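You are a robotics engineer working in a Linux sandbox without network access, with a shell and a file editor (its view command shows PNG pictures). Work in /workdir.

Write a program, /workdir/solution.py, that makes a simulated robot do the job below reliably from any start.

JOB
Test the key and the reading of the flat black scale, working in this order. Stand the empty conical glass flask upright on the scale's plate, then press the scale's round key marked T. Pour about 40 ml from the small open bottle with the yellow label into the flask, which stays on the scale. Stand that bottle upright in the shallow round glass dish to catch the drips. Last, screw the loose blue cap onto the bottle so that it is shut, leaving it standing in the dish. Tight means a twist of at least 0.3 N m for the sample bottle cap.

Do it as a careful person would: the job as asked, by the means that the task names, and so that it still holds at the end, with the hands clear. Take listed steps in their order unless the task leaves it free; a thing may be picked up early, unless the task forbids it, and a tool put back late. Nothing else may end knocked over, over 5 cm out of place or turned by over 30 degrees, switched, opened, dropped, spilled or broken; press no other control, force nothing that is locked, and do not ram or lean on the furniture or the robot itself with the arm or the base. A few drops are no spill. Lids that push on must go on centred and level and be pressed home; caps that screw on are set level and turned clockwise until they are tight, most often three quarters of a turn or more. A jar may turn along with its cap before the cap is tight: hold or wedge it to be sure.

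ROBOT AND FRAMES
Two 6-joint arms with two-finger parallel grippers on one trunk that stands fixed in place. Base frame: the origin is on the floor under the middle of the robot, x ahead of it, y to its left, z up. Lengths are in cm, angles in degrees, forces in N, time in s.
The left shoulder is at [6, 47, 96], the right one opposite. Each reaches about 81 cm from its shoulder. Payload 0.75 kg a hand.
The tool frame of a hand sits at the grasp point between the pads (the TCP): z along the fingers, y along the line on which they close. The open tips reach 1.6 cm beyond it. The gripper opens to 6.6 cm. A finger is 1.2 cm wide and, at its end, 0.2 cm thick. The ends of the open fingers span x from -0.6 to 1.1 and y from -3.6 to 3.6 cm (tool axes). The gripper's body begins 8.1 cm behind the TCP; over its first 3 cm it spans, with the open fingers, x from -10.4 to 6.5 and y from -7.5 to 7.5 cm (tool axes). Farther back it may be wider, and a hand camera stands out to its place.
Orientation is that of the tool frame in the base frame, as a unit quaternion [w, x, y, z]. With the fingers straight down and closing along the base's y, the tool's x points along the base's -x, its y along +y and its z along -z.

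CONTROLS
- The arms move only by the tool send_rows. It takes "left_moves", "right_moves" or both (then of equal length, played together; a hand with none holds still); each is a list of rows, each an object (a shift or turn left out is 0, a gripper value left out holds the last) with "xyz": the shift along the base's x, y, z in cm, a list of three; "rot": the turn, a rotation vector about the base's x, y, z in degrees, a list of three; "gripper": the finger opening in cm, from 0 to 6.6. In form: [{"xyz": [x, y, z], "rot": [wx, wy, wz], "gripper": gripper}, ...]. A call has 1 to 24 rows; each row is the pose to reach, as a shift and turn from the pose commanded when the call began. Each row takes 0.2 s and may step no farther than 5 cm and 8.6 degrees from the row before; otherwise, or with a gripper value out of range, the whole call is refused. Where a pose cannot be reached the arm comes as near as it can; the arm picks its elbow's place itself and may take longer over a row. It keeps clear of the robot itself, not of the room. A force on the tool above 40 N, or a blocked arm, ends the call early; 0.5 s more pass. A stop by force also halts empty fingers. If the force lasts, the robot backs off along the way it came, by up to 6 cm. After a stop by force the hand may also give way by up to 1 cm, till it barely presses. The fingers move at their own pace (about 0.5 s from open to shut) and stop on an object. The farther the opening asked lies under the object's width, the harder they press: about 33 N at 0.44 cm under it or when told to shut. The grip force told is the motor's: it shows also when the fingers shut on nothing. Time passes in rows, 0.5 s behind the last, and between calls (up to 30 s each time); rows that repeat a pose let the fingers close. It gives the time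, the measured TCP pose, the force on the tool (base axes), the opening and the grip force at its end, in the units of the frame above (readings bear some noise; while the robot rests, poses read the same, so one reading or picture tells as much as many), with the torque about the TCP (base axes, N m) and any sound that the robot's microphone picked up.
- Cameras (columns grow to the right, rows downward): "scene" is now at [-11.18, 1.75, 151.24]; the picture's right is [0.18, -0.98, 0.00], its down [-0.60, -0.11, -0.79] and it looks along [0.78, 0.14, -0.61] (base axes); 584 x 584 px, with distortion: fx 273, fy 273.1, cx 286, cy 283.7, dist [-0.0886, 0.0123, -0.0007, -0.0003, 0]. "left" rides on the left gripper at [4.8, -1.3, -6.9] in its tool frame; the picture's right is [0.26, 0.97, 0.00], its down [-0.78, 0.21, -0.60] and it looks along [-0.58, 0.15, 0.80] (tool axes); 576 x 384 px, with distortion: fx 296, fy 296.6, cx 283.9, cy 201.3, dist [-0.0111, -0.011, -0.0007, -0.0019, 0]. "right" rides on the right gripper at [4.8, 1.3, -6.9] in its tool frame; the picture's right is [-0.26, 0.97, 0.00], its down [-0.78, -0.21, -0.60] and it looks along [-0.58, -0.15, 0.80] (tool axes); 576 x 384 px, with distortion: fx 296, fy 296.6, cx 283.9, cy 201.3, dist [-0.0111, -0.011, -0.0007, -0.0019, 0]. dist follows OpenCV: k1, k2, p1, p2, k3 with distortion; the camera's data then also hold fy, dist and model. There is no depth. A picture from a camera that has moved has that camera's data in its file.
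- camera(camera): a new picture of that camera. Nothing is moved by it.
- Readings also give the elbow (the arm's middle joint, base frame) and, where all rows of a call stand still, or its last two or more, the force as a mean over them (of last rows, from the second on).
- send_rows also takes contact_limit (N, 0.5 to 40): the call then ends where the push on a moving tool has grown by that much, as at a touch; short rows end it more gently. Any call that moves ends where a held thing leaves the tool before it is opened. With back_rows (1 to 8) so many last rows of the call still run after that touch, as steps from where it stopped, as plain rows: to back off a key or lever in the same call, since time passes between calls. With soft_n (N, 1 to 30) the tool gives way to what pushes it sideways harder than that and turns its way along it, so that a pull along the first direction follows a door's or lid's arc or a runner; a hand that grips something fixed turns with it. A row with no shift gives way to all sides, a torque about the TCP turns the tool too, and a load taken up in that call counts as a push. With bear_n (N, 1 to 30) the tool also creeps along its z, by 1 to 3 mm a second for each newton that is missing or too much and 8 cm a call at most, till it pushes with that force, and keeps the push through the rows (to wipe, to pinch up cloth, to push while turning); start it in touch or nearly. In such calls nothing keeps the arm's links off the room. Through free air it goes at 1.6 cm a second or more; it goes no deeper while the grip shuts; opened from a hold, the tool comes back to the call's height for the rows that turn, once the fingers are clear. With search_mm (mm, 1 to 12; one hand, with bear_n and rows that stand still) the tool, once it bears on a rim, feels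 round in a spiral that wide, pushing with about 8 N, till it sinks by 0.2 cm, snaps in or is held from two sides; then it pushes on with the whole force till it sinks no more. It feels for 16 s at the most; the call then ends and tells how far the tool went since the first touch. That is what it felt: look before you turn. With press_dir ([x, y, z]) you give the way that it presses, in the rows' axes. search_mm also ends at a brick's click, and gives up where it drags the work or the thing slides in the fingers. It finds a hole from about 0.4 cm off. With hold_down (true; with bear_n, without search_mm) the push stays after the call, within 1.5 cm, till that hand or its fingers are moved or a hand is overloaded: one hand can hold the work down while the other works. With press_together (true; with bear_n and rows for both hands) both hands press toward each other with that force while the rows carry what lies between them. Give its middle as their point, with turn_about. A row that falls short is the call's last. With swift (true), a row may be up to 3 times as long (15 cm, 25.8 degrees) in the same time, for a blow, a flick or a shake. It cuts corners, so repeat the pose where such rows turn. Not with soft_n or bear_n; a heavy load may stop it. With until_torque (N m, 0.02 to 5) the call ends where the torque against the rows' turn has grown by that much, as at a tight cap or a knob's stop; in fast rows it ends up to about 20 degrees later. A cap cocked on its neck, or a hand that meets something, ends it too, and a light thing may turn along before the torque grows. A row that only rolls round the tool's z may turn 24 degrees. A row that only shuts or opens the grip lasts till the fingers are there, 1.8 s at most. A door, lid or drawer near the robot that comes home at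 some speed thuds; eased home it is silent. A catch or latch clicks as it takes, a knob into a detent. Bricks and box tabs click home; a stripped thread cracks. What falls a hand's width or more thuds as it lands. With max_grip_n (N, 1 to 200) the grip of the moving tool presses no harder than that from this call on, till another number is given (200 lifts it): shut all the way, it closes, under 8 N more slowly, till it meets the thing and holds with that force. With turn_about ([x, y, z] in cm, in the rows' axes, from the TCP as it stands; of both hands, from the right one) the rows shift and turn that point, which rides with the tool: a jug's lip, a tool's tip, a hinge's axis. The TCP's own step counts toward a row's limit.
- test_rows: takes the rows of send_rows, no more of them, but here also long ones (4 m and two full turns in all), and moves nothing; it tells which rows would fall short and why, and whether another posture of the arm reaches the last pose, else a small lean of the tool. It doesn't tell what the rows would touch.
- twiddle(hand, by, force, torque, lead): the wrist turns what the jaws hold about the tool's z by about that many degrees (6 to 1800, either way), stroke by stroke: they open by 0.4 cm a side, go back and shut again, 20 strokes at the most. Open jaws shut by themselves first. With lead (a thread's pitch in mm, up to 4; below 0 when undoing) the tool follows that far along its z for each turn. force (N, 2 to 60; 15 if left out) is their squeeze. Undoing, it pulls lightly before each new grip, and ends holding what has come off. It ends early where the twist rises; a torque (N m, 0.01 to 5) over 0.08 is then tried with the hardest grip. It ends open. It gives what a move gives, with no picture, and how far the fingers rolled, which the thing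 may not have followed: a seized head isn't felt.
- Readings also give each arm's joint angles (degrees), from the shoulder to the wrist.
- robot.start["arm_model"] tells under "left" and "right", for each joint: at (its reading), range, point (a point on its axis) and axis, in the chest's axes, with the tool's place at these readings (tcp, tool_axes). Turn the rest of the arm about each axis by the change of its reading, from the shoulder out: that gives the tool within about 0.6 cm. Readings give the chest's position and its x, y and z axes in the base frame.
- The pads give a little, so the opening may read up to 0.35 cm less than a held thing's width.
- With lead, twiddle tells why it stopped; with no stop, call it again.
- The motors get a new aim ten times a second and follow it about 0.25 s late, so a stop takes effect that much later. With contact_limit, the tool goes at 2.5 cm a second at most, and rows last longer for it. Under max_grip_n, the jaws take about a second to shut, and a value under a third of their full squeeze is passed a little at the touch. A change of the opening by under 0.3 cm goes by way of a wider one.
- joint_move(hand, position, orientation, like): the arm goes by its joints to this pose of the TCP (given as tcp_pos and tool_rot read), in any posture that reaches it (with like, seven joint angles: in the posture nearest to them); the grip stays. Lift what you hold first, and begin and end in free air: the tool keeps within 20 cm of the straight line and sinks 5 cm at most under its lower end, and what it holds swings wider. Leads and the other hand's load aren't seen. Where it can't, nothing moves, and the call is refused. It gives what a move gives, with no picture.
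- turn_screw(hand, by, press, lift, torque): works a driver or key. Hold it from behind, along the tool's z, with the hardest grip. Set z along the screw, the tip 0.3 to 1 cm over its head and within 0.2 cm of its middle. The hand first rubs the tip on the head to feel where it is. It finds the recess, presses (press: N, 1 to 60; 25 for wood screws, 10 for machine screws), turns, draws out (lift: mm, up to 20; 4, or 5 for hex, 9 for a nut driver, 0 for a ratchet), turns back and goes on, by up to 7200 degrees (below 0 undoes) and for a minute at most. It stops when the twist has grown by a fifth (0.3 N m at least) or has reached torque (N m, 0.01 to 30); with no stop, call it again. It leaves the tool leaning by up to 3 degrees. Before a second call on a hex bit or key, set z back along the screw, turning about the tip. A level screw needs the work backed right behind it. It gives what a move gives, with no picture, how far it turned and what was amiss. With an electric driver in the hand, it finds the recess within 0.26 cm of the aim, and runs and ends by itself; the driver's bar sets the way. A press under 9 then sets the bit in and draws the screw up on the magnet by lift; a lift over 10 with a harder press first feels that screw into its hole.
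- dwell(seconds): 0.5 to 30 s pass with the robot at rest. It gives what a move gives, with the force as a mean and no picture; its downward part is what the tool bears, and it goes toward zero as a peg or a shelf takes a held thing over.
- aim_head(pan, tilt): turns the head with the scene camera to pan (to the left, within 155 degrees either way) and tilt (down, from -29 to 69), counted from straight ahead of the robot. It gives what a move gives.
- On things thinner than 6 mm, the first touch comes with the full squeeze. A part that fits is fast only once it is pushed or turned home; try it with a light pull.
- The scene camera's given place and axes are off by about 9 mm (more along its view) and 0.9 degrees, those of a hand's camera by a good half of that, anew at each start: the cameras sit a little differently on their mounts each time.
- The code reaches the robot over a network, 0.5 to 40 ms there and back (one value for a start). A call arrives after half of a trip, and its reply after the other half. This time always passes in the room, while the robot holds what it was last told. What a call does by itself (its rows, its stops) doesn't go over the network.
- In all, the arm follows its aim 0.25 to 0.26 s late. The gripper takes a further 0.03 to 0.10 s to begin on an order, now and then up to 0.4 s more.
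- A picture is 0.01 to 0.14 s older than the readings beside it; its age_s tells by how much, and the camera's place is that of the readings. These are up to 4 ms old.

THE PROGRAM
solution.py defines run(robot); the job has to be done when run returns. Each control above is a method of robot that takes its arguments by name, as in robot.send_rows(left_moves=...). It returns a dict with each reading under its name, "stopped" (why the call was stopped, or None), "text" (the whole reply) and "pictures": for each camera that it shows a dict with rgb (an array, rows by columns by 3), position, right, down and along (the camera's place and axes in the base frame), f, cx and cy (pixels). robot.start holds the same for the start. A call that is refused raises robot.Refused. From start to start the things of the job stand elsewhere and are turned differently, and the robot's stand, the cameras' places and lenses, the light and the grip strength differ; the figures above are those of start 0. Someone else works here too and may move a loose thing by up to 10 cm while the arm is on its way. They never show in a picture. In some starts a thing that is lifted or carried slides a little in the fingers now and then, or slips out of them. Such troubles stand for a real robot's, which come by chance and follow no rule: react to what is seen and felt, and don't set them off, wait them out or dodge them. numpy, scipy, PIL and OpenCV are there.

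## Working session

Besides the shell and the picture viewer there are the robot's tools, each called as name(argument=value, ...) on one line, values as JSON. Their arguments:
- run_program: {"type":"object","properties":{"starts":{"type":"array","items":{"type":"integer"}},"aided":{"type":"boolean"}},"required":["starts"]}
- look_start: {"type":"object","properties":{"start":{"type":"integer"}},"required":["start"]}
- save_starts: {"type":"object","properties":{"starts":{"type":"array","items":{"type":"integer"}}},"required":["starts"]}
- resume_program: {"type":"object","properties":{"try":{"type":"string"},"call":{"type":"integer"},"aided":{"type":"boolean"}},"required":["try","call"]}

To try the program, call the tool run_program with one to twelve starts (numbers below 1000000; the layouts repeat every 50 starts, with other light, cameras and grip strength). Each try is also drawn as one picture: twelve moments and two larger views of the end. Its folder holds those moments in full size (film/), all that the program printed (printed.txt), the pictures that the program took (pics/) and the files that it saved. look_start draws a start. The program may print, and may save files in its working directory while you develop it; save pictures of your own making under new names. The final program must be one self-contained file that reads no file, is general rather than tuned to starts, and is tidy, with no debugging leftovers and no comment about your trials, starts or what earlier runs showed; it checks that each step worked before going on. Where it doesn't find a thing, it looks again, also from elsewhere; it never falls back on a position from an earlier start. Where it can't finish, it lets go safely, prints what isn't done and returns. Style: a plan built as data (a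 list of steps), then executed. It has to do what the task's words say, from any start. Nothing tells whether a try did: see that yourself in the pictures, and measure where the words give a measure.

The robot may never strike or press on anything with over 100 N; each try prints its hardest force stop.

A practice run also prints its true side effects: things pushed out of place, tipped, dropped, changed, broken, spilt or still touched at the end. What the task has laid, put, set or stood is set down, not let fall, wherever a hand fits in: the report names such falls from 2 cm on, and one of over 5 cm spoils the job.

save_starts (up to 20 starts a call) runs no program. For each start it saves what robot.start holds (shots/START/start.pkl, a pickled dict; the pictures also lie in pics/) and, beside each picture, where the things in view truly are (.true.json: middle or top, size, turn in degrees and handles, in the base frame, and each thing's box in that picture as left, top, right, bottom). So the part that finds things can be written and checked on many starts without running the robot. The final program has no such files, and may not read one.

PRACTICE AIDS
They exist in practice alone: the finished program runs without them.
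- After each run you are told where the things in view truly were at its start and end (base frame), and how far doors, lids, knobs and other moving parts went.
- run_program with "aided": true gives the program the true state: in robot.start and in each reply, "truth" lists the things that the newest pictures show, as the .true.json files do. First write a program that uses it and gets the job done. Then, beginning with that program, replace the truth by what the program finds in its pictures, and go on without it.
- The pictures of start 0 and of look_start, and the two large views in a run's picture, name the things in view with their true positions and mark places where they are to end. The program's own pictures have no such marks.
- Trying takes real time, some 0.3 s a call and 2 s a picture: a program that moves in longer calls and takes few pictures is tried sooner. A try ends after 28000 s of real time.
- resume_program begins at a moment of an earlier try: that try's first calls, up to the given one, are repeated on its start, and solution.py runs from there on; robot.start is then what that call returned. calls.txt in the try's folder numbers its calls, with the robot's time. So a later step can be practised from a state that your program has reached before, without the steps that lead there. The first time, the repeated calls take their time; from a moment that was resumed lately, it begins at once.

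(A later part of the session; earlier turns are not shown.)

View /workdir/v/m.png

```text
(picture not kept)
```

```bash
cd /workdir
python3 -c "
import pickle
L=pickle.load(open('runs/004_start0/log.pkl','rb'))
for r in [L[1],L[8]]:
    print(r['text'],list(r['pictures']))
    for t in r['truth']:
        if 'box' in t or 'scale' in t['name']: print('  ',t)
"
python3 - <<'E'
import cv2,numpy as np
a=cv2.imread('/workdir/runs/004_start0/pics/004_right.png')[130:330,220:440]
b=cv2.imread('/workdir/runs/004_start0/pics/012_right.png')[0:125,260:400]
a=cv2.resize(a,None,fx=4,fy=4,interpolation=cv2.INTER_CUBIC)[::-1,::-1]
b=cv2.resize(b,None,fx=6.4,fy=6.4,interpolation=cv2.INTER_CUBIC)[::-1,::-1]
cv2.imwrite('/workdir/v/m.png',np.hstack([a,b]))
E
```

```text
taken ['right']
   {'name': 'bench scale pan', 'top': [55.8, 5.0, 91.8], 'size': [14.6, 14.0], 'yaw': -90.0}
   {'name': 'bench scale tare button', 'centre': [45.4, -0.5, 91.9], 'handles': [[45.4, -0.5, 92.1]], 'moves': 'slides', 'axis': [0.0, 0.0, -1.0], 'now': -0.0, 'shut_open': [0.0, 0.2]}
   {'name': 'bench scale', 'centre': [54.0, 5.0, 90.9], 'size': [17.0, 22.0, 1.8], 'yaw': -90.0, 'tilt': 0, 'foot_top_z': [90.0, 91.8]}
taken ['left']
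   {'name': 'bench scale pan', 'top': [55.8, 5.0, 91.8], 'size': [14.6, 14.0], 'yaw': -90.0}
   {'name': 'bench scale tare button', 'centre': [45.4, -0.5, 91.9], 'handles': [[45.4, -0.5, 92.1]], 'moves': 'slides', 'axis': [0.0, 0.0, -1.0], 'now': -0.0, 'shut_open': [0.0, 0.2]}
   {'name': 'bench scale', 'centre': [54.0, 5.0, 90.9], 'size': [17.0, 22.0, 1.8], 'yaw': -90.0, 'tilt': 0, 'foot_top_z': [90.0, 91.8]}
```

View /workdir/v/m.png

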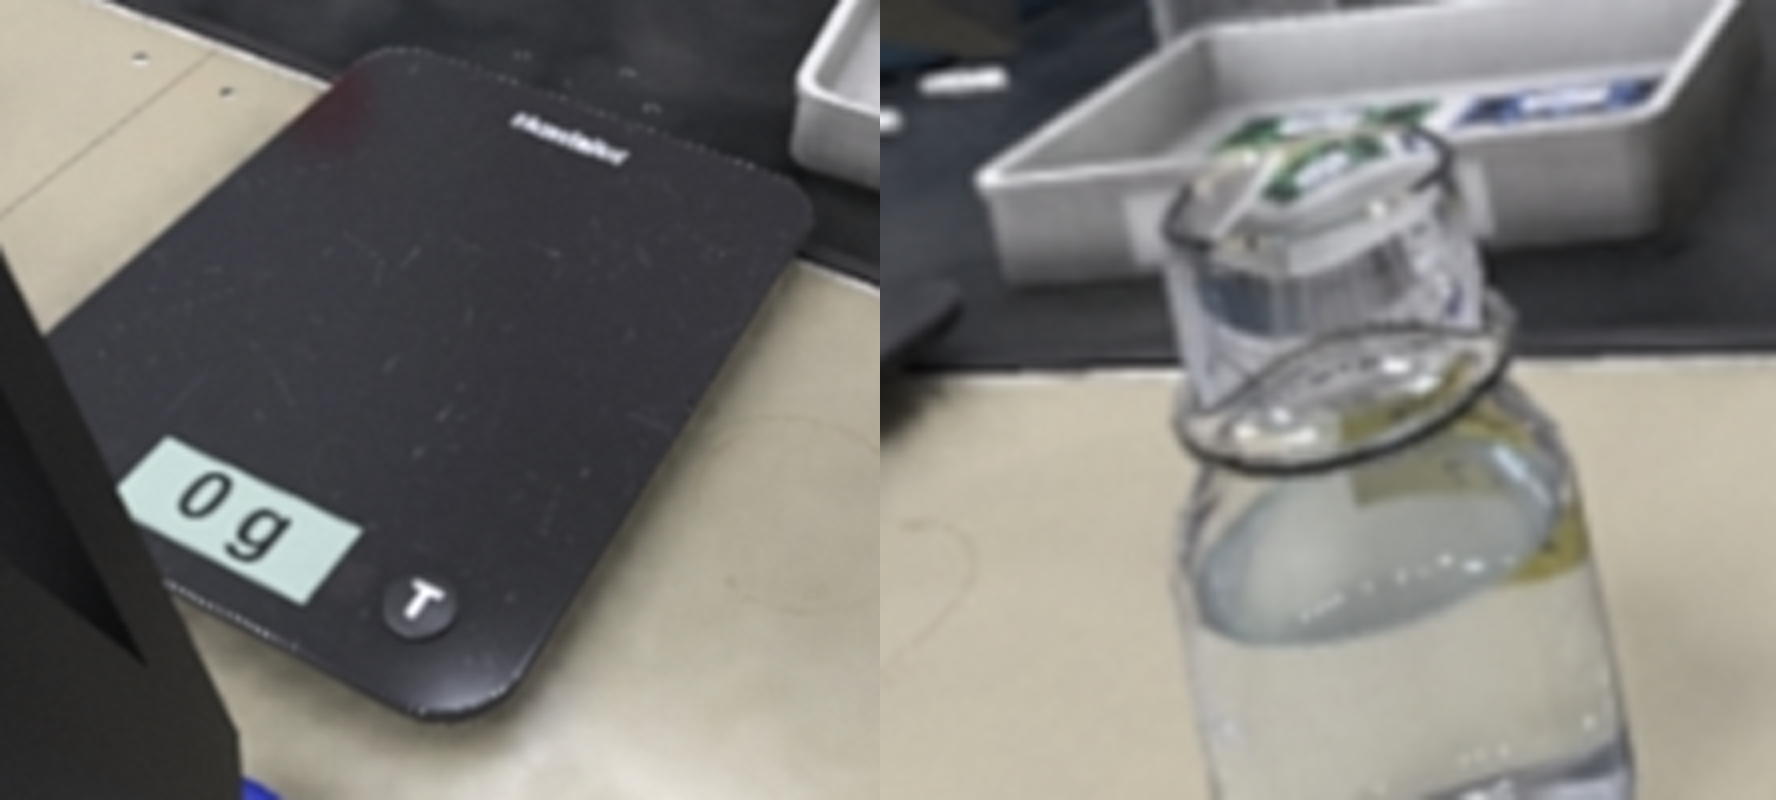

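```bash
cd /workdir; cat > dev.py <<'E'
import pickle,json,glob,cv2,numpy as np
from scipy.spatial.transform import Rotation as Rot
from scipy.optimize import least_squares
np.set_printoptions(precision=2,suppress=True,linewidth=200)
def quat(q): return Rot.from_quat([q[1],q[2],q[3],q[0]]).as_matrix()
def rv(v): return Rot.from_rotvec(v,degrees=True).as_matrix()
def vr(R): return Rot.from_matrix(R).as_rotvec(degrees=True)
class Cam:
    def __init__(s,p):
        s.rgb=np.asarray(p['rgb']); s.p=np.array(p['position'],float)
        s.R=Rot.from_matrix(np.c_[p['right'],p['down'],p['along']]).as_matrix()
        s.f=np.array([p['f'],p['fy']]); s.c=np.array([p['cx'],p['cy']]); s.d=np.array(p['dist'],float)
    def proj(s,X,p=None,R=None):
        q=(np.asarray(X,float)-(s.p if p is None else p))@(s.R if R is None else R)
        x,y=q[...,0]/q[...,2],q[...,1]/q[...,2]; r2=np.minimum(x*x+y*y,3); k1,k2,p1,p2,_=s.d
        g=1+k1*r2+k2*r2*r2
        return np.stack([x*g+2*p1*x*y+p2*(r2+2*x*x),y*g+p1*(r2+2*y*y)+2*p2*x*y],-1)*s.f+s.c
    def ray(s,uv):
        K=np.array([[s.f[0],0,s.c[0]],[0,s.f[1],s.c[1]],[0,0,1]])
        n=cv2.undistortPoints(np.array(uv,float).reshape(-1,1,2),K,s.d).reshape(-1,2)
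        return np.c_[n,np.ones(len(n))]@s.R.T
    def onz(s,uv,z):
        r=s.ray(uv); return s.p+r*((z-s.p[2])/r[:,2:3])
    def top(s,x0,x1,y0,y1,z,res):
        xs=np.arange(x1,x0,-res); ys=np.arange(y1,y0,-res)
        X=np.stack(np.broadcast_arrays(xs[:,None],ys[None],z),-1)
        uv=s.proj(X).astype(np.float32)
        return cv2.remap(s.rgb,uv[...,0],uv[...,1],cv2.INTER_CUBIC)
def circ(c,r,z,n=60):
    a=np.linspace(0,2*np.pi,n); return np.c_[c[0]+r*np.cos(a),c[1]+r*np.sin(a),np.full(n,z)]
def draw(im,uv,k=1,col=(255,0,0)):
    uv=np.clip(uv,-2000,2000)
    cv2.polylines(im,[np.round(((uv+.5)*k-.5)*16).astype(np.int32)],False,col,1,cv2.LINE_AA,4)
def dots(im,uv,k=1,col=(255,0,0),r=1):
    for p in np.clip(uv,-2000,2000).reshape(-1,2): cv2.circle(im,tuple(int(v) for v in np.round(((p+.5)*k-.5)*16)),int(16*r),col,-1,cv2.LINE_AA,4)
def big(im,k): return cv2.resize(im,None,fx=k,fy=k,interpolation=cv2.INTER_CUBIC)
def grid(ims,cols,f='v/m.png'):
    H=max(i.shape[0] for i in ims); W=max(i.shape[1] for i in ims)
    ims=[cv2.copyMakeBorder(np.ascontiguousarray(i if i.ndim==3 else np.dstack([i]*3)),0,H-i.shape[0],0,W-i.shape[1],0) for i in ims]
    while len(ims)%cols: ims.append(ims[0]*0)
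    cv2.imwrite(f,np.vstack([np.hstack(ims[i:i+cols]) for i in range(0,len(ims),cols)])[:,:,::-1])
def truth(s):
    th={}
    for c in ['scene','left','right']:
        for t in json.load(open(f'shots/{s}/pics/000_{c}.true.json'))['things']:
            th[t['name']]=np.array(t.get('centre',t.get('top')))
    return th
E
python3 - <<'E'
from dev import *
L=pickle.load(open('runs/004_start0/log.pkl','rb'))
ims=[]
for i in [0,1,4,5,8,9]:
    c=Cam(list(L[i]['pictures'].values())[0]); im=c.rgb.copy()
    th={t['name']:t for t in L[i]['truth']}
    draw(im,c.proj(circ([37.5,0],2.6,92.5)));draw(im,c.proj(circ([38.6,-15.2],3.8,91.5)))
    draw(im,c.proj(circ([49.7,-22.8],2.8,90)));draw(im,c.proj(circ([49.7,-22.8],2,99.35)))
    draw(im,c.proj(circ([54.5,23.6],4.2,90)));draw(im,c.proj(circ([54.5,23.6],2,104.5)))
    draw(im,c.proj(np.array([[43,-3.5,91.8],[65,-3.5,91.8],[65,13.5,91.8],[43,13.5,91.8],[43,-3.5,91.8]])))
    ims.append(im)
grid(ims,3)
E
```

```text
(no output)
```

View /workdir/v/m.png

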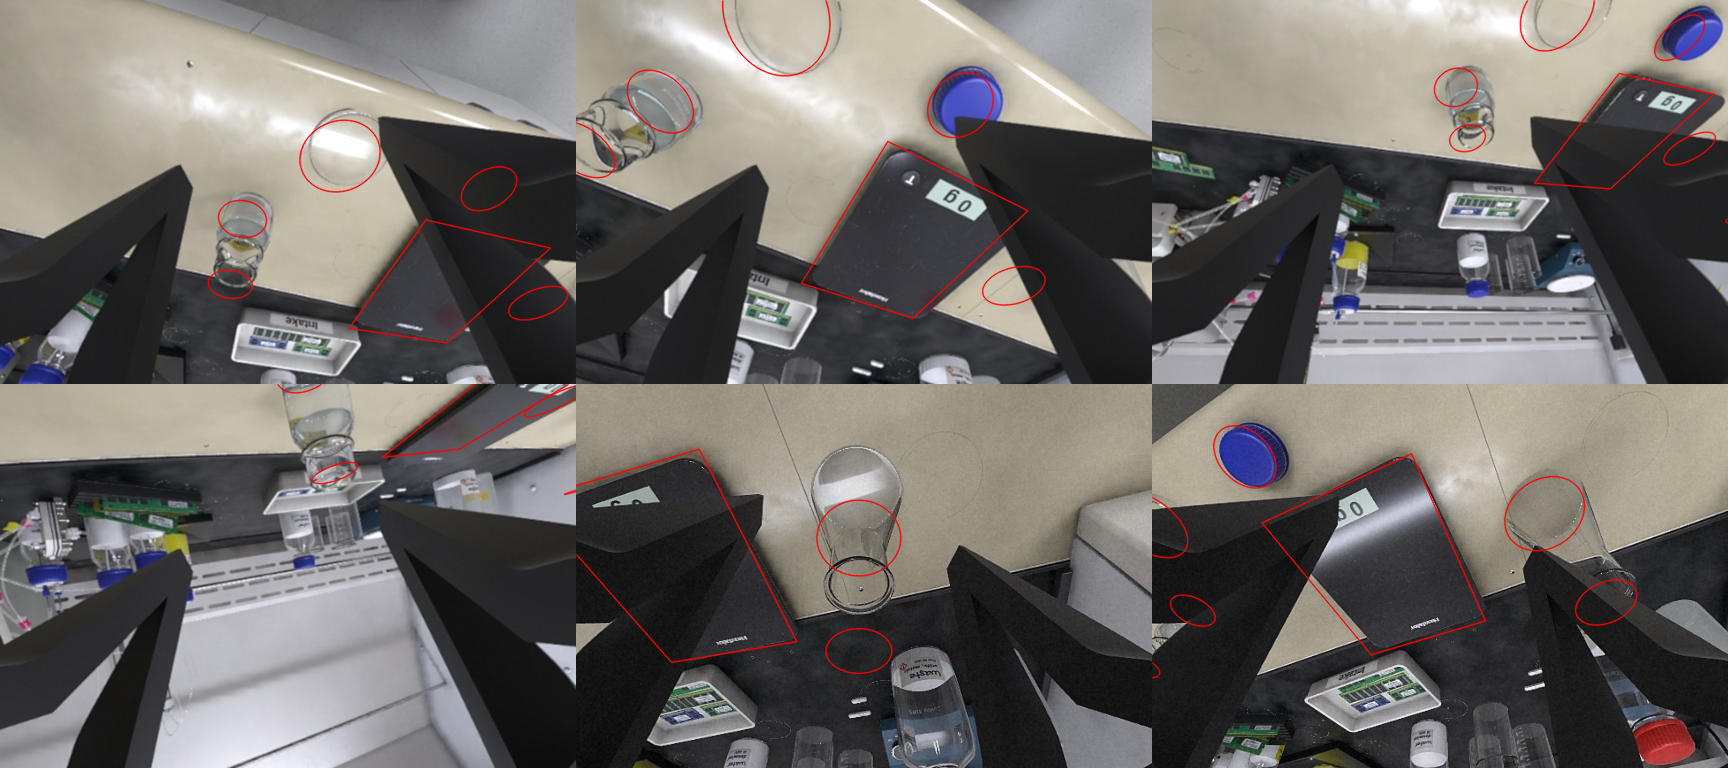

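```bash
cd /workdir; python3 - <<'E'
from dev import *
L=pickle.load(open('runs/004_start0/log.pkl','rb'))
for r in L:
    th={t['name']:t for t in r['truth']}
    print(list(r['pictures']),th['conical flask']['centre'],th['conical flask']['yaw'],th['conical flask']['tilt'],[k for k in th if 'switch' not in k][4:])
E
```

```text
['right'] [46.0, 25.6, 97.2] 119.0 0 ['sample bottle cap', 'bench scale']
['right'] [46.0, 25.6, 97.2] 119.0 0 ['glass dish', 'sample bottle cap', 'bench scale', 'memory module', 'intake tray', 'laptop memory module']
['right'] [46.0, 25.6, 97.2] 119.0 0 ['glass dish', 'sample bottle cap', 'bench scale', 'memory module', 'intake tray', 'laptop memory module']
['scene'] [46.0, 25.6, 97.2] 119.0 0 ['glass dish', 'sample bottle cap', 'bench scale', 'intake tray', 'laptop memory module']
['right'] [46.0, 25.6, 97.2] 119.0 0 ['glass dish', 'sample bottle cap']
['right'] [46.0, 25.6, 97.2] 119.0 0 ['glass dish', 'sample bottle cap', 'memory module', 'slotted board rack']
['scene'] [46.0, 25.6, 97.2] 119.0 0 ['glass dish', 'sample bottle cap', 'memory module', 'slotted board rack']
['left'] [46.0, 25.6, 97.2] 119.0 0 ['glass dish', 'sample bottle cap', 'bench scale', 'waste bottle cap', 'waste bottle']
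['left'] [51.1, 24.4, 97.2] 117.0 0 ['glass dish', 'bench scale', 'waste bottle cap', 'sample bottle cap', 'waste bottle', 'wash bottle', 'short stir bar']
['left'] [54.5, 23.6, 97.2] 117.0 0 ['glass dish', 'bench scale', 'sample bottle cap', 'waste bottle cap', 'waste bottle', 'memory module', 'wash bottle']
['scene'] [54.5, 23.6, 97.2] 117.0 0 ['glass dish', 'bench scale', 'sample bottle cap', 'waste bottle cap', 'waste bottle', 'memory module', 'wash bottle']
['left'] [54.5, 23.6, 97.2] 117.0 0 ['glass dish', 'bench scale', 'sample bottle cap', 'waste bottle cap', 'waste bottle', 'memory module', 'wash bottle']
```

```bash
cd /workdir; cat > kin.py <<'E'
import time, pickle, atexit
import numpy as np
from scipy.spatial.transform import Rotation as Rot
np.set_printoptions(precision=2,suppress=True,linewidth=200)
def quat(q): return Rot.from_quat([q[1],q[2],q[3],q[0]]).as_matrix()
def rv(v): return Rot.from_rotvec(np.asarray(v,float),degrees=True).as_matrix()
def vr(R): return Rot.from_matrix(R).as_rotvec(degrees=True)
def rx(a): return rv([a,0,0])
def ry(a): return rv([0,a,0])
def rz(a): return rv([0,0,a])
def tool(az,pitch,roll=0): return rz(az)@ry(pitch+90)@rz(roll)
SH={'left':np.array([6,47,96.]),'right':np.array([6,-47,96.])}
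SG={'left':np.array([-1,1,1,-1,1,-1]),'right':np.ones(6)}
UP=np.array([5.955,0,30]); L1=np.linalg.norm(UP); A1=np.degrees(np.arctan2(UP[0],UP[2])); L2=30.; L3=19.98
LO=np.array([-175,-104,11.3,-175,-105,-175]); HI=np.array([175,70,178,175,126,175])
def chain(h,q):
    R1=rz(q[0]); R2=R1@ry(q[1]); e=SH[h]+R2@UP; R3=R2@ry(q[2]-90); w=e+R3[:,0]*L2
    R4=R3@rx(q[3]); R5=R4@ry(q[4]); R=R5@ry(90)@rz(q[5]); p=w+L3*R[:,2]
    ax=np.array([[0,0,1],R1[:,1],R1[:,1],R3[:,0],R4[:,1],R[:,2]]); pt=np.array([SH[h],SH[h],e,w,w,w])
    return p,R,ax,pt
def fk(h,q): return chain(h,q)[:2]
def jac(h,q):
    p,R,ax,pt=chain(h,q); return np.r_[np.cross(ax,p-pt).T,ax.T]
def ik(h,p,R,near):
    w=np.asarray(p)-L3*R[:,2]-SH[h]; q1=np.degrees(np.arctan2(w[1],w[0])); d=np.linalg.norm(w)
    c=(d*d-L1*L1-L2*L2)/(2*L1*L2)
    if c>1: return None
    b=np.arccos(c); q2=np.degrees(np.arccos(w[2]/d)-np.arctan2(L2*np.sin(b),L1+L2*c))-A1; q3=np.degrees(b)+A1
    M=(rz(q1)@ry(q2+q3-90)).T@R@ry(-90)
    a=Rot.from_matrix(M).as_euler('XYX',degrees=True)
    o=[np.r_[q1,q2,q3,(v+180)%360-180] for v in (a,a*[1,-1,1]+[180,0,180])]
    o=[q for q in o if (q>=LO).all() and (q<=HI).all()]
    return min(o,key=lambda q:abs(q-near).sum()) if o else None
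def joints(r,h): return np.delete(r[h+'_joint angles'],2)*SG[h]
class Bot:
    def __init__(s,robot):
        s.robot=robot; s.r=robot.start; s.log=[]; s.th={}; s.note(s.r)
        s.cmd={h:s.pose(h) for h in SH}
        if s.r['clock']==0: s.cmd={h:(SH[h]+[24,0,20],tool(0,90)) for h in SH}
    def note(s,r):
        for t in r.get('truth',[]): s.th[t['name']]=t
    def T(s,n): t=s.th[n]; return np.array(t.get('centre',t.get('top')))
    def pose(s,h): return np.array(s.r[h+'_tcp_pos']),quat(s.r[h+'_tool_rot'])
    def q(s,h): return joints(s.r,h)
    def call(s,name,**k):
        r=getattr(s.robot,name)(**k); s.note(r)
        if 'clock' in r: s.r=r
        s.log.append(dict(name=name,args=k,r=r,state=s.r))
        if r['stopped']: print('STOPPED',r['stopped'])
        extra={a:b for a,b in r.items() if not a.startswith(('left_','right_','chest','head','left joints','right joints')) and a not in('stopped','text','clock','truth','pictures','taken')}
        if extra: print('EXTRA',extra)
        return r
    def shot(s,c,tag=''):
        r=s.call('camera',camera=c); s.log[-1]['tag']=tag; return r
    def rows(s,h,poses,g=None,**k):
        for i in range(0,len(poses),24):
            p0,R0=s.cmd[h]; part=poses[i:i+24]
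            rows=[{'xyz':[float(v) for v in p-p0],'rot':[float(v) for v in vr(R@R0.T)]} for p,R in part]
            if g is not None: rows[0]['gripper']=g
            r=s.call('send_rows',**{h+'_moves':rows},**k)
            s.cmd[h]=part[-1]
            if r['stopped']: s.cmd[h]=s.pose(h)
            s.log[-1]['cmd']=(h,s.cmd[h])
            if r['stopped']: break
        return r
    def line(s,h,p,R=None,g=None,v=2,w=6,**k):
        p0,R0=s.cmd[h]; p=np.array(p,float); R=R0 if R is None else R; a=vr(R@R0.T)
        n=int(max(np.linalg.norm(p-p0)/v,np.linalg.norm(a)/w))+1
        assert ik(h,p,R,s.q(h)) is not None,(p,R)
        return s.rows(h,[(p0+(p-p0)*i/n,rv(a*i/n)@R0) for i in range(1,n+1)],g,**k)
    def jmove(s,h,q,g=None,**k):
        q0=ik(h,*s.cmd[h],s.q(h)); n=int(np.abs(q-q0)@[.3,.25,.2,.12,.15,.12]*.7)+1
        while True:
            P=[fk(h,q0+(q-q0)*i/n) for i in range(n+1)]
            if all(np.linalg.norm(a[0]-b[0])<4 and np.linalg.norm(vr(a[1]@b[1].T))<8 for a,b in zip(P,P[1:])): break
            n+=1
        return s.rows(h,P[1:],g,**k)
    def go(s,h,p,R,g=None,**k):
        q=ik(h,p,R,s.q(h)); assert q is not None,(p,R)
        return s.jmove(h,q,g,**k)
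    def grip(s,h,g,**k): return s.rows(h,[s.cmd[h]]*2,g,**k)
    def show(s,h,tag=''):
        r=s.r; print(tag,'t',r['clock'],h,'p',s.pose(h)[0],'lag',s.pose(h)[0]-s.cmd[h][0],vr(s.pose(h)[1]@s.cmd[h][1].T),'F',r[h+'_wrist_force'],'M',r[h+'_torque'],'open',r[h+'_opening'],r[h+'_gripper_force'])
    def thing(s,n): t=s.th[n]; print('   ',n,t['centre'],t.get('yaw'),t.get('tilt'),t.get('foot_top_z'),{k:v for k,v in t.items() if k not in('name','centre','yaw','tilt','foot_top_z','size')})
    def save(s): pickle.dump(s.log,open('log.pkl','wb'))
def azim(h,p): return np.degrees(np.arctan2(p[1]-SH[h][1],p[0]-SH[h][0]))
def run(robot):
    b=Bot(robot)
    try: main(b)
    finally: b.save()
E
cat > e1.py <<'E'
def main(b):
    P=b.T('bench scale pan'); rng=np.random.default_rng(0)
    b.shot('scene')
    for h in('right','left'):
        tgt=P+[-6,0,0]; az=azim(h,tgt); u=rz(az)[:,0]
        for back,z,pitch,roll in [(16,112,90,0),(14,112,80,30),(14,112,80,-30),(14,110,65,0),(10,112,60,80),(6,112,50,160),(6,112,25,160),(10,112,10,160),(8,112,40,100),(14,112,75,0),(10,112,60,-80),(6,112,50,-160),(6,112,25,-160),(16,112,90,0)]:
            p=tgt-back*u; p[2]=z; R=tool(az+rng.uniform(-12,12),pitch,roll)
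            while ik(h,p+u,R,b.q(h)) is None: p-=u
            b.go(h,p,R); b.show(h); b.shot(h)
        q=ik(h,*b.cmd[h],b.q(h))
        if h=='right':
          for d in [.2,.2,.2,.2,.4,.4,.8,.8,-.2,-.2,-.2,-.2,-.4,-.4,-.8,-.8,0,0]:
            q=q+d*np.array([1,-1,1,1,1,1]); b.jmove(h,q); r=b.r
            print(d,ik(h,*b.pose(h),q)-q,b.q(h)-q,jac(h,q).T@np.r_[np.array(r[h+'_wrist_force'])/100,r[h+'_torque']])
          print(b.robot.test_rows(right_moves=[{'xyz':[0,0,1]},{'xyz':[40,0,1]}]))
        b.go(h,SH[h]+[24,0,20],tool(0,90))
E
cat kin.py e1.py > solution.py
```

```text
(no output)
```

run_program(starts=[0,3,12], aided=true)

```text
start 0: the program crashed; ended at 65 s after 44 calls; force stops 0; side effects: none; picture: runs/005_start0/film.png
truly, at the start (base frame, cm): conical flask middle [46.0, 25.6, 97.2], turned 119.0 degrees; bench scale pan top [55.8, 5.0, 91.8], turned -90.0 degrees; sample bottle middle [49.7, -22.8, 94.7], turned 91.0 degrees; glass dish middle [38.6, -15.2, 90.7], turned -75.0 degrees; hood light switch middle [55.9, 50.0, 130.0], turned to 14.0 degrees (shut -14.0, open 14.0); fan switch middle [55.9, 50.0, 137.0], turned to 14.0 degrees (shut -14.0, open 14.0)
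truly, at the end (base frame, cm): conical flask middle [46.0, 25.6, 97.2], turned 119.0 degrees; bench scale pan top [55.8, 5.0, 91.8], turned -90.0 degrees; sample bottle middle [49.7, -22.8, 94.7], turned 91.0 degrees; glass dish middle [38.6, -15.2, 90.7], turned -75.0 degrees; hood light switch middle [55.9, 50.0, 130.0], turned to 14.0 degrees (shut -14.0, open 14.0); fan switch middle [55.9, 50.0, 137.0], turned to 14.0 degrees (shut -14.0, open 14.0); sample bottle cap middle [37.5, 0.0, 91.2], turned -90.0 degrees; bench scale middle [54.0, 5.0, 90.9], turned -90.0 degrees; waste bottle cap middle [76.5, 26.5, 106.4], turned -90.0 degrees
truly, parts that move: hood light switch turns from -14 (shut) to 14 (open) degrees: 14 at the start, 14 to 14 on the way, 14 at the end; fan switch turns from -14 (shut) to 14 (open) degrees: 14 at the start, 14 to 14 on the way, 14 at the end; bench scale tare button slides from 0 (shut) to 2 (open) mm: -0 at the start, -0 to -0 on the way, -0 at the end
.38, -0.07] open 6.59 0.1
EXTRA {'right hand out of reach, approached as far as the arm can': "row 8 (row 8: the arm can't take that pose from this posture; short by 0.7 cm and 2.0 degrees)"}
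 t 53.3 right p [ 50.95   2.97 119.85] lag [5.02 2.56 7.85] [ 18.11 -14.87 -10.64] F [12.0, 13.0, -8.1] M [0.05, -0.01, -0.39] open 6.59 0.1
EXTRA {'right hand out of reach, approached as far as the arm can': 'row 7 (row 7: the arm is stretched; short by 0.8 cm and 3.0 degrees)'}
EXTRA {'right hand out of reach, approached as far as the arm can': 'row 8 (row 8: the arm is stretched; short by 0.7 cm and 2.0 degrees)'}
 t 57.5 right p [ 47.38   2.91 124.98] lag [11.11 13.97 12.98] [-40.34 -75.3   64.89] F [0.0, -0.3, 0.2] M [0.01, -0.32, 0.2] open 6.59 0.0
0.2 [ 14.56  14.92 -18.34 -60.48 -49.89 -67.03] [ 14.61  15.31 -19.04 -60.3  -49.66 -67.39] [-1.04  1.35  1.94 -0.48  1.3  -0.21]
0.2 [ 14.56  15.3  -19.83 -60.3  -49.33 -68.1 ] [ 14.61  15.51 -20.24 -60.3  -49.16 -68.29] [-1.65  0.51  1.39 -0.81  1.16 -0.28]
0.2 [ 14.75  15.36 -20.02 -60.54 -49.16 -68.3 ] [ 14.71  15.81 -21.04 -60.4  -48.86 -68.69] [-1.72  0.56  1.53 -0.8   1.29 -0.22]
0.2 [ 14.71  16.63 -21.92 -60.02 -48.34 -69.71] [ 14.71  17.61 -23.84 -59.6  -47.76 -70.69] [-0.64  0.62  0.6  -0.38  0.19 -0.19]
0.4 [ 14.78  16.4  -22.22 -59.93 -48.36 -69.79] [ 14.81  16.71 -22.84 -59.9  -48.16 -70.09] [ 1.07  1.04 -0.78  0.24 -1.76 -0.23]
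0.4 [ 14.94  16.44 -21.   -60.29 -48.53 -70.24] [ 15.01  16.71 -21.44 -60.3  -48.36 -70.49] [ 0.59  1.8   0.17  0.19 -1.13 -0.41]
0.8 [ 15.2   17.15 -22.7  -60.71 -47.28 -72.03] [ 15.21  18.21 -24.64 -60.5  -46.66 -72.89] [ 0.14  2.52  0.81 -0.14 -0.92 -0.22]
0.8 [ 15.35  16.38 -21.69 -60.86 -46.93 -73.08] [ 15.41  16.51 -21.94 -61.   -46.86 -72.99] [ 0.05  3.02  1.72 -0.2  -0.26 -0.22]
-0.2 [ 15.56  16.24 -23.4  -60.27 -46.39 -73.64] [ 15.51  17.11 -25.14 -60.1  -45.96 -74.29] [ 0.02  0.74  0.46 -0.01 -0.04 -0.18]
Traceback (most recent call last):
  File "solution.py", line 89, in run
    try: main(b)
         ~~~~^^^
  File "solution.py", line 104, in main
    print(d,ik(h,*b.pose(h),q)-q,b.q(h)-q,jac(h,q).T@np.r_[np.array(r[h+'_wrist_force'])/100,r[h+'_torque']])
            ~~~~~~~~~~~~~~~~~~^~
TypeError: unsupported operand type(s) for -: 'NoneType' and 'float'

start 3: the program ran to its end; ended at 121 s after 87 calls; force stops 1, the hardest at 40 N; side effects: none; picture: runs/005_start3/film.png
truly, at the start (base frame, cm): conical flask middle [38.1, 20.9, 97.2], turned 56.0 degrees; bench scale pan top [45.8, 5.0, 91.8], turned -90.0 degrees; bench scale tare button middle [35.4, -0.5, 91.9], slid to -0.0 (shut 0.0, open 0.2); sample bottle middle [50.5, -23.8, 94.7], turned 35.0 degrees; glass dish middle [28.6, -25.1, 90.7], turned 89.0 degrees; hood light switch middle [45.9, 50.0, 130.0], turned to 14.0 degrees (shut -14.0, open 14.0); fan switch middle [45.9, 50.0, 137.0], turned to 14.0 degrees (shut -14.0, open 14.0); memory module middle [63.8, -40.9, 93.3], turned -116.0 degrees; memory module middle [62.9, -37.8, 91.9], turned -116.0 degrees; memory module middle [63.5, -39.0, 91.9], turned -116.0 degrees; flow cell middle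 [66.8, -52.8, 94.3], turned -112.0 degrees; memory module middle [64.9, -41.3, 92.0], turned -116.0 degrees; white vent plug middle [70.8, -45.2, 103.4], turned -90.0 degrees; waste bottle cap middle [66.5, 26.5, 106.4], turned -90.0 degrees; white vent plug middle [70.0, -40.0, 101.4], turned -90.0 degrees; slotted board rack middle [64.4, -39.7, 91.5], turned -116.0 degrees
truly, at the end (base frame, cm): conical flask middle [44.7, 21.6, 97.2], turned 57.0 degrees; bench scale pan top [45.8, 5.0, 91.8], turned -90.0 degrees; bench scale tare button middle [35.4, -0.5, 91.9], slid to -0.0 (shut 0.0, open 0.2); sample bottle middle [50.5, -23.8, 94.7], turned 35.0 degrees; glass dish middle [28.6, -25.1, 90.7], turned 89.0 degrees; hood light switch middle [45.9, 50.0, 130.0], turned to 14.0 degrees (shut -14.0, open 14.0); fan switch middle [45.9, 50.0, 137.0], turned to 14.0 degrees (shut -14.0, open 14.0); waste bottle cap middle [66.5, 26.5, 106.4], turned -90.0 degrees; wash bottle middle [67.6, 37.5, 100.5], turned -30.0 degrees; waste bottle middle [66.5, 26.5, 98.6], turned -90.0 degrees; thin PTFE tubing middle [79.6, -48.7, 116.0]; thin PTFE tubing middle [83.8, -42.9, 117.0]; luer socket middle [74.5, -50.6, 107.0], turned -145.0 degrees; thick silicone tubing middle [72.7, -57.6, 108.7]; luer collar middle [75.4, -53.8, 107.8], turned -145.0 degrees; blue ported cap middle [71.6, -45.8, 97.6], turned -90.0 degrees
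truly, parts that move: bench scale tare button slides from 0 (shut) to 2 (open) mm: -0 at the start, -0 to -0 on the way, -0 at the end; hood light switch turns from -14 (shut) to 14 (open) degrees: 14 at the start, 14 to 14 on the way, 14 at the end; fan switch turns from -14 (shut) to 14 (open) degrees: 14 at the start, 14 to 14 on the way, 14 at the end
40.52  12.78 118.72] lag [5.74 1.55 6.72] [ 13.13 -67.56 -12.59] F [-2.6, 5.0, -7.1] M [-0.16, -0.26, 0.07] open 6.59 0.1
EXTRA {'left hand out of reach, approached as far as the arm can': 'row 1 (row 1: joint 6 at its end (1 is at the shoulder); short by 0.2 cm and 5.0 degrees)'}
 t 105.1 left p [ 40.53  12.79 118.75] lag [ 9.51 -3.12  6.75] [  78.88 -103.78  -90.53] F [-2.1, 2.1, -5.7] M [-0.09, -0.17, 0.01] open 6.59 0.1
EXTRA {'left hand out of reach, approached as far as the arm can': 'row 1 (row 1: joint 6 at its end (1 is at the shoulder); short by 0.4 cm and 7.0 degrees)'}
 t 105.9 left p [ 40.49  12.79 118.87] lag [ 6.96 -0.    6.87] [-107.11   53.01   64.17] F [-4.5, 3.8, -2.9] M [0.24, 0.33, -0.05] open 6.59 0.0
EXTRA {'left hand out of reach, approached as far as the arm can': 'row 1 (row 1: joint 6 at its end (1 is at the shoulder); short by 0.4 cm and 7.0 degrees)'}
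 t 106.6 left p [ 40.62  12.88 118.92] lag [4.58 3.21 6.92] [-66.28  -5.07  29.51] F [-2.9, 3.9, -2.5] M [0.27, 0.22, -0.12] open 6.59 0.1
EXTRA {'left hand out of reach, approached as far as the arm can': 'row 16 (row 16: joint 5 at its end (1 is at the shoulder); short by 0.2 cm and 4.0 degrees)'}
EXTRA {'left hand out of reach, approached as far as the arm can': 'row 1 (row 1: joint 5 at its end (1 is at the shoulder); short by 0.2 cm and 7.0 degrees)'}
 t 111.1 left p [ 42.36  14.24 118.61] lag [6.32 4.57 6.61] [ 18.58 -20.41 -88.46] F [11.5, -3.4, 9.4] M [0.04, 0.21, -0.27] open 6.59 0.0
EXTRA {'left hand out of reach, approached as far as the arm can': 'row 22 (row 22: joint 6 at its end (1 is at the shoulder); short by 0.5 cm and 7.0 degrees)'}
EXTRA {'left hand out of reach, approached as far as the arm can': 'row 1 (row 1: joint 6 at its end (1 is at the shoulder); short by 0.5 cm and 5.0 degrees)'}
 t 116.8 left p [ 43.48  20.29 116.36] lag [13.71  2.83  4.36] [  82.11  -84.38 -108.67] F [10.9, -8.4, 0.8] M [0.04, -0.06, -0.04] open 6.59 0.0
STOPPED stopped in row 18 (left hand): the force on the tool passed its limit at 40 N (the readings are from after the stop); the commanded pose is now the measured one
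EXTRA {'left hand out of reach, approached as far as the arm can': 'row 18 (row 18: joint 6 at its end (1 is at the shoulder); short by 1.2 cm and 3.0 degrees)', 'stops so far': '1, the hardest at 40 N', 'stopped in row 18 (left hand)': 'the force on the tool passed its limit at 40 N (the readings are from after the stop); the commanded pose is now the measured one'}

start 12: the program crashed; ended at 68 s after 48 calls; force stops 0; side effects: none; picture: runs/005_start12/film.png
truly, at the start (base frame, cm): conical flask middle [52.8, 19.2, 97.2], turned 51.0 degrees; bench scale pan top [60.8, 0.0, 91.8], turned -90.0 degrees; bench scale tare button middle [50.4, -5.5, 91.9], slid to -0.0 (shut 0.0, open 0.2); sample bottle middle [62.7, -29.6, 94.7], turned 51.0 degrees; glass dish middle [46.8, -27.6, 90.7], turned -65.0 degrees; hood light switch middle [60.9, 45.0, 130.0], turned to 14.0 degrees (shut -14.0, open 14.0); fan switch middle [60.9, 45.0, 137.0], turned to 14.0 degrees (shut -14.0, open 14.0)
truly, at the end (base frame, cm): conical flask middle [52.8, 19.2, 97.2], turned 51.0 degrees; bench scale pan top [60.8, 0.0, 91.8], turned -90.0 degrees; bench scale tare button middle [50.4, -5.5, 91.9], slid to -0.0 (shut 0.0, open 0.2); sample bottle middle [62.7, -29.6, 94.7], turned 51.0 degrees; glass dish middle [46.8, -27.6, 90.7], turned -65.0 degrees; hood light switch middle [60.9, 45.0, 130.0], turned to 14.0 degrees (shut -14.0, open 14.0); sample bottle cap middle [42.5, -5.0, 91.2], turned -90.0 degrees; bench scale middle [59.0, 0.0, 90.9], turned -90.0 degrees; fan switch middle [60.9, 45.0, 137.0], turned to 14.0 degrees (shut -14.0, open 14.0); waste bottle cap middle [81.5, 21.5, 106.4], turned -90.0 degrees
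truly, parts that move: bench scale tare button slides from 0 (shut) to 2 (open) mm: -0 at the start, -0 to -0 on the way, -0 at the end; hood light switch turns from -14 (shut) to 14 (open) degrees: 14 at the start, 14 to 14 on the way, 14 at the end; fan switch turns from -14 (shut) to 14 (open) degrees: 14 at the start, 14 to 14 on the way, 14 at the end
ar as the arm can': 'row 7 (row 7: the arm is stretched; short by 0.6 cm and 2.0 degrees)'}
 t 57.0 right p [ 52.98  -2.29 126.13] lag [13.31 12.28 14.13] [-50.33 -72.2   65.15] F [-4.5, -10.6, -2.1] M [-0.03, -0.3, 0.14] open 6.6 0.1
0.2 [ 13.66  15.32 -21.49 -61.49 -50.99 -69.03] [ 13.68  15.64 -22.24 -61.4  -50.79 -69.49] [-2.17 -0.54  1.62 -1.    2.16 -0.18]
0.2 [ 13.68  16.44 -22.86 -61.32 -50.45 -69.76] [ 13.68  16.24 -22.24 -61.6  -50.59 -69.39] [ 0.43 -0.24 -1.27  0.21 -1.31 -0.04]
0.2 [ 13.75  15.78 -18.93 -62.17 -51.35 -68.38] [ 13.78  16.34 -20.04 -62.   -50.99 -68.89] [-0.61  2.27  1.68 -0.37  0.3  -0.18]
0.2 [ 13.84  16.52 -21.52 -61.77 -50.42 -69.72] [ 13.88  16.54 -21.54 -61.8  -50.39 -69.69] [-1.1   1.6   1.79 -0.57  0.88 -0.24]
0.4 [ 14.    16.32 -20.62 -62.05 -50.56 -69.99] [ 13.98  16.64 -21.34 -62.   -50.29 -70.29] [-0.66  2.01  1.79 -0.41  0.61 -0.2 ]
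0.4 [ 14.1   16.57 -22.22 -62.08 -49.73 -70.98] [ 14.08  17.04 -23.14 -61.8  -49.39 -71.49] [-0.92  1.14  1.48 -0.53  0.79 -0.16]
0.8 [ 14.28  19.55 -27.5  -61.26 -47.66 -75.11] [ 14.28  17.74 -23.94 -61.8  -48.69 -73.49] [-0.11  2.45  1.28 -0.2  -0.34 -0.15]
0.8 [ 14.42  16.68 -22.43 -62.22 -48.75 -73.52] [ 14.38  16.94 -22.94 -62.2  -48.59 -73.79] [ 1.94  1.19 -2.62  0.93 -3.64  0.03]
-0.2 [ 14.61  16.3  -22.96 -61.92 -48.64 -73.83] [ 14.58  16.64 -23.64 -61.8  -48.39 -74.19] [-0.08  1.93  1.82 -0.22  0.62 -0.1 ]
-0.2 [ 14.7   16.41 -23.47 -61.77 -48.27 -73.83] [ 14.68  16.44 -23.54 -61.8  -48.19 -73.79] [0.47 1.47 0.93 0.34 0.17 0.19]
-0.2 [ 14.58  15.97 -24.68 -61.48 -48.2  -74.06] [ 14.58  16.14 -25.04 -61.4  -48.09 -74.19] [-1.32 -0.31  1.59 -0.63  1.92 -0.02]
-0.2 [ 14.59  15.95 -24.85 -61.57 -48.43 -73.85] [ 14.58  16.64 -26.14 -61.4  -47.99 -74.49] [-0.93 -0.79  0.94 -0.51  1.46 -0.19]
-0.4 [ 14.53  15.74 -24.6  -61.37 -48.39 -73.12] [ 14.48  16.94 -27.04 -61.   -47.69 -74.29] [ 0.59 -1.   -0.38  0.47  0.4   0.22]
Traceback (most recent call last):
  File "solution.py", line 89, in run
    try: main(b)
         ~~~~^^^
  File "solution.py", line 104, in main
    print(d,ik(h,*b.pose(h),q)-q,b.q(h)-q,jac(h,q).T@np.r_[np.array(r[h+'_wrist_force'])/100,r[h+'_torque']])
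            ~~~~~~~~~~~~~~~~~~^~
TypeError: unsupported operand type(s) for -: 'NoneType' and 'float'
```

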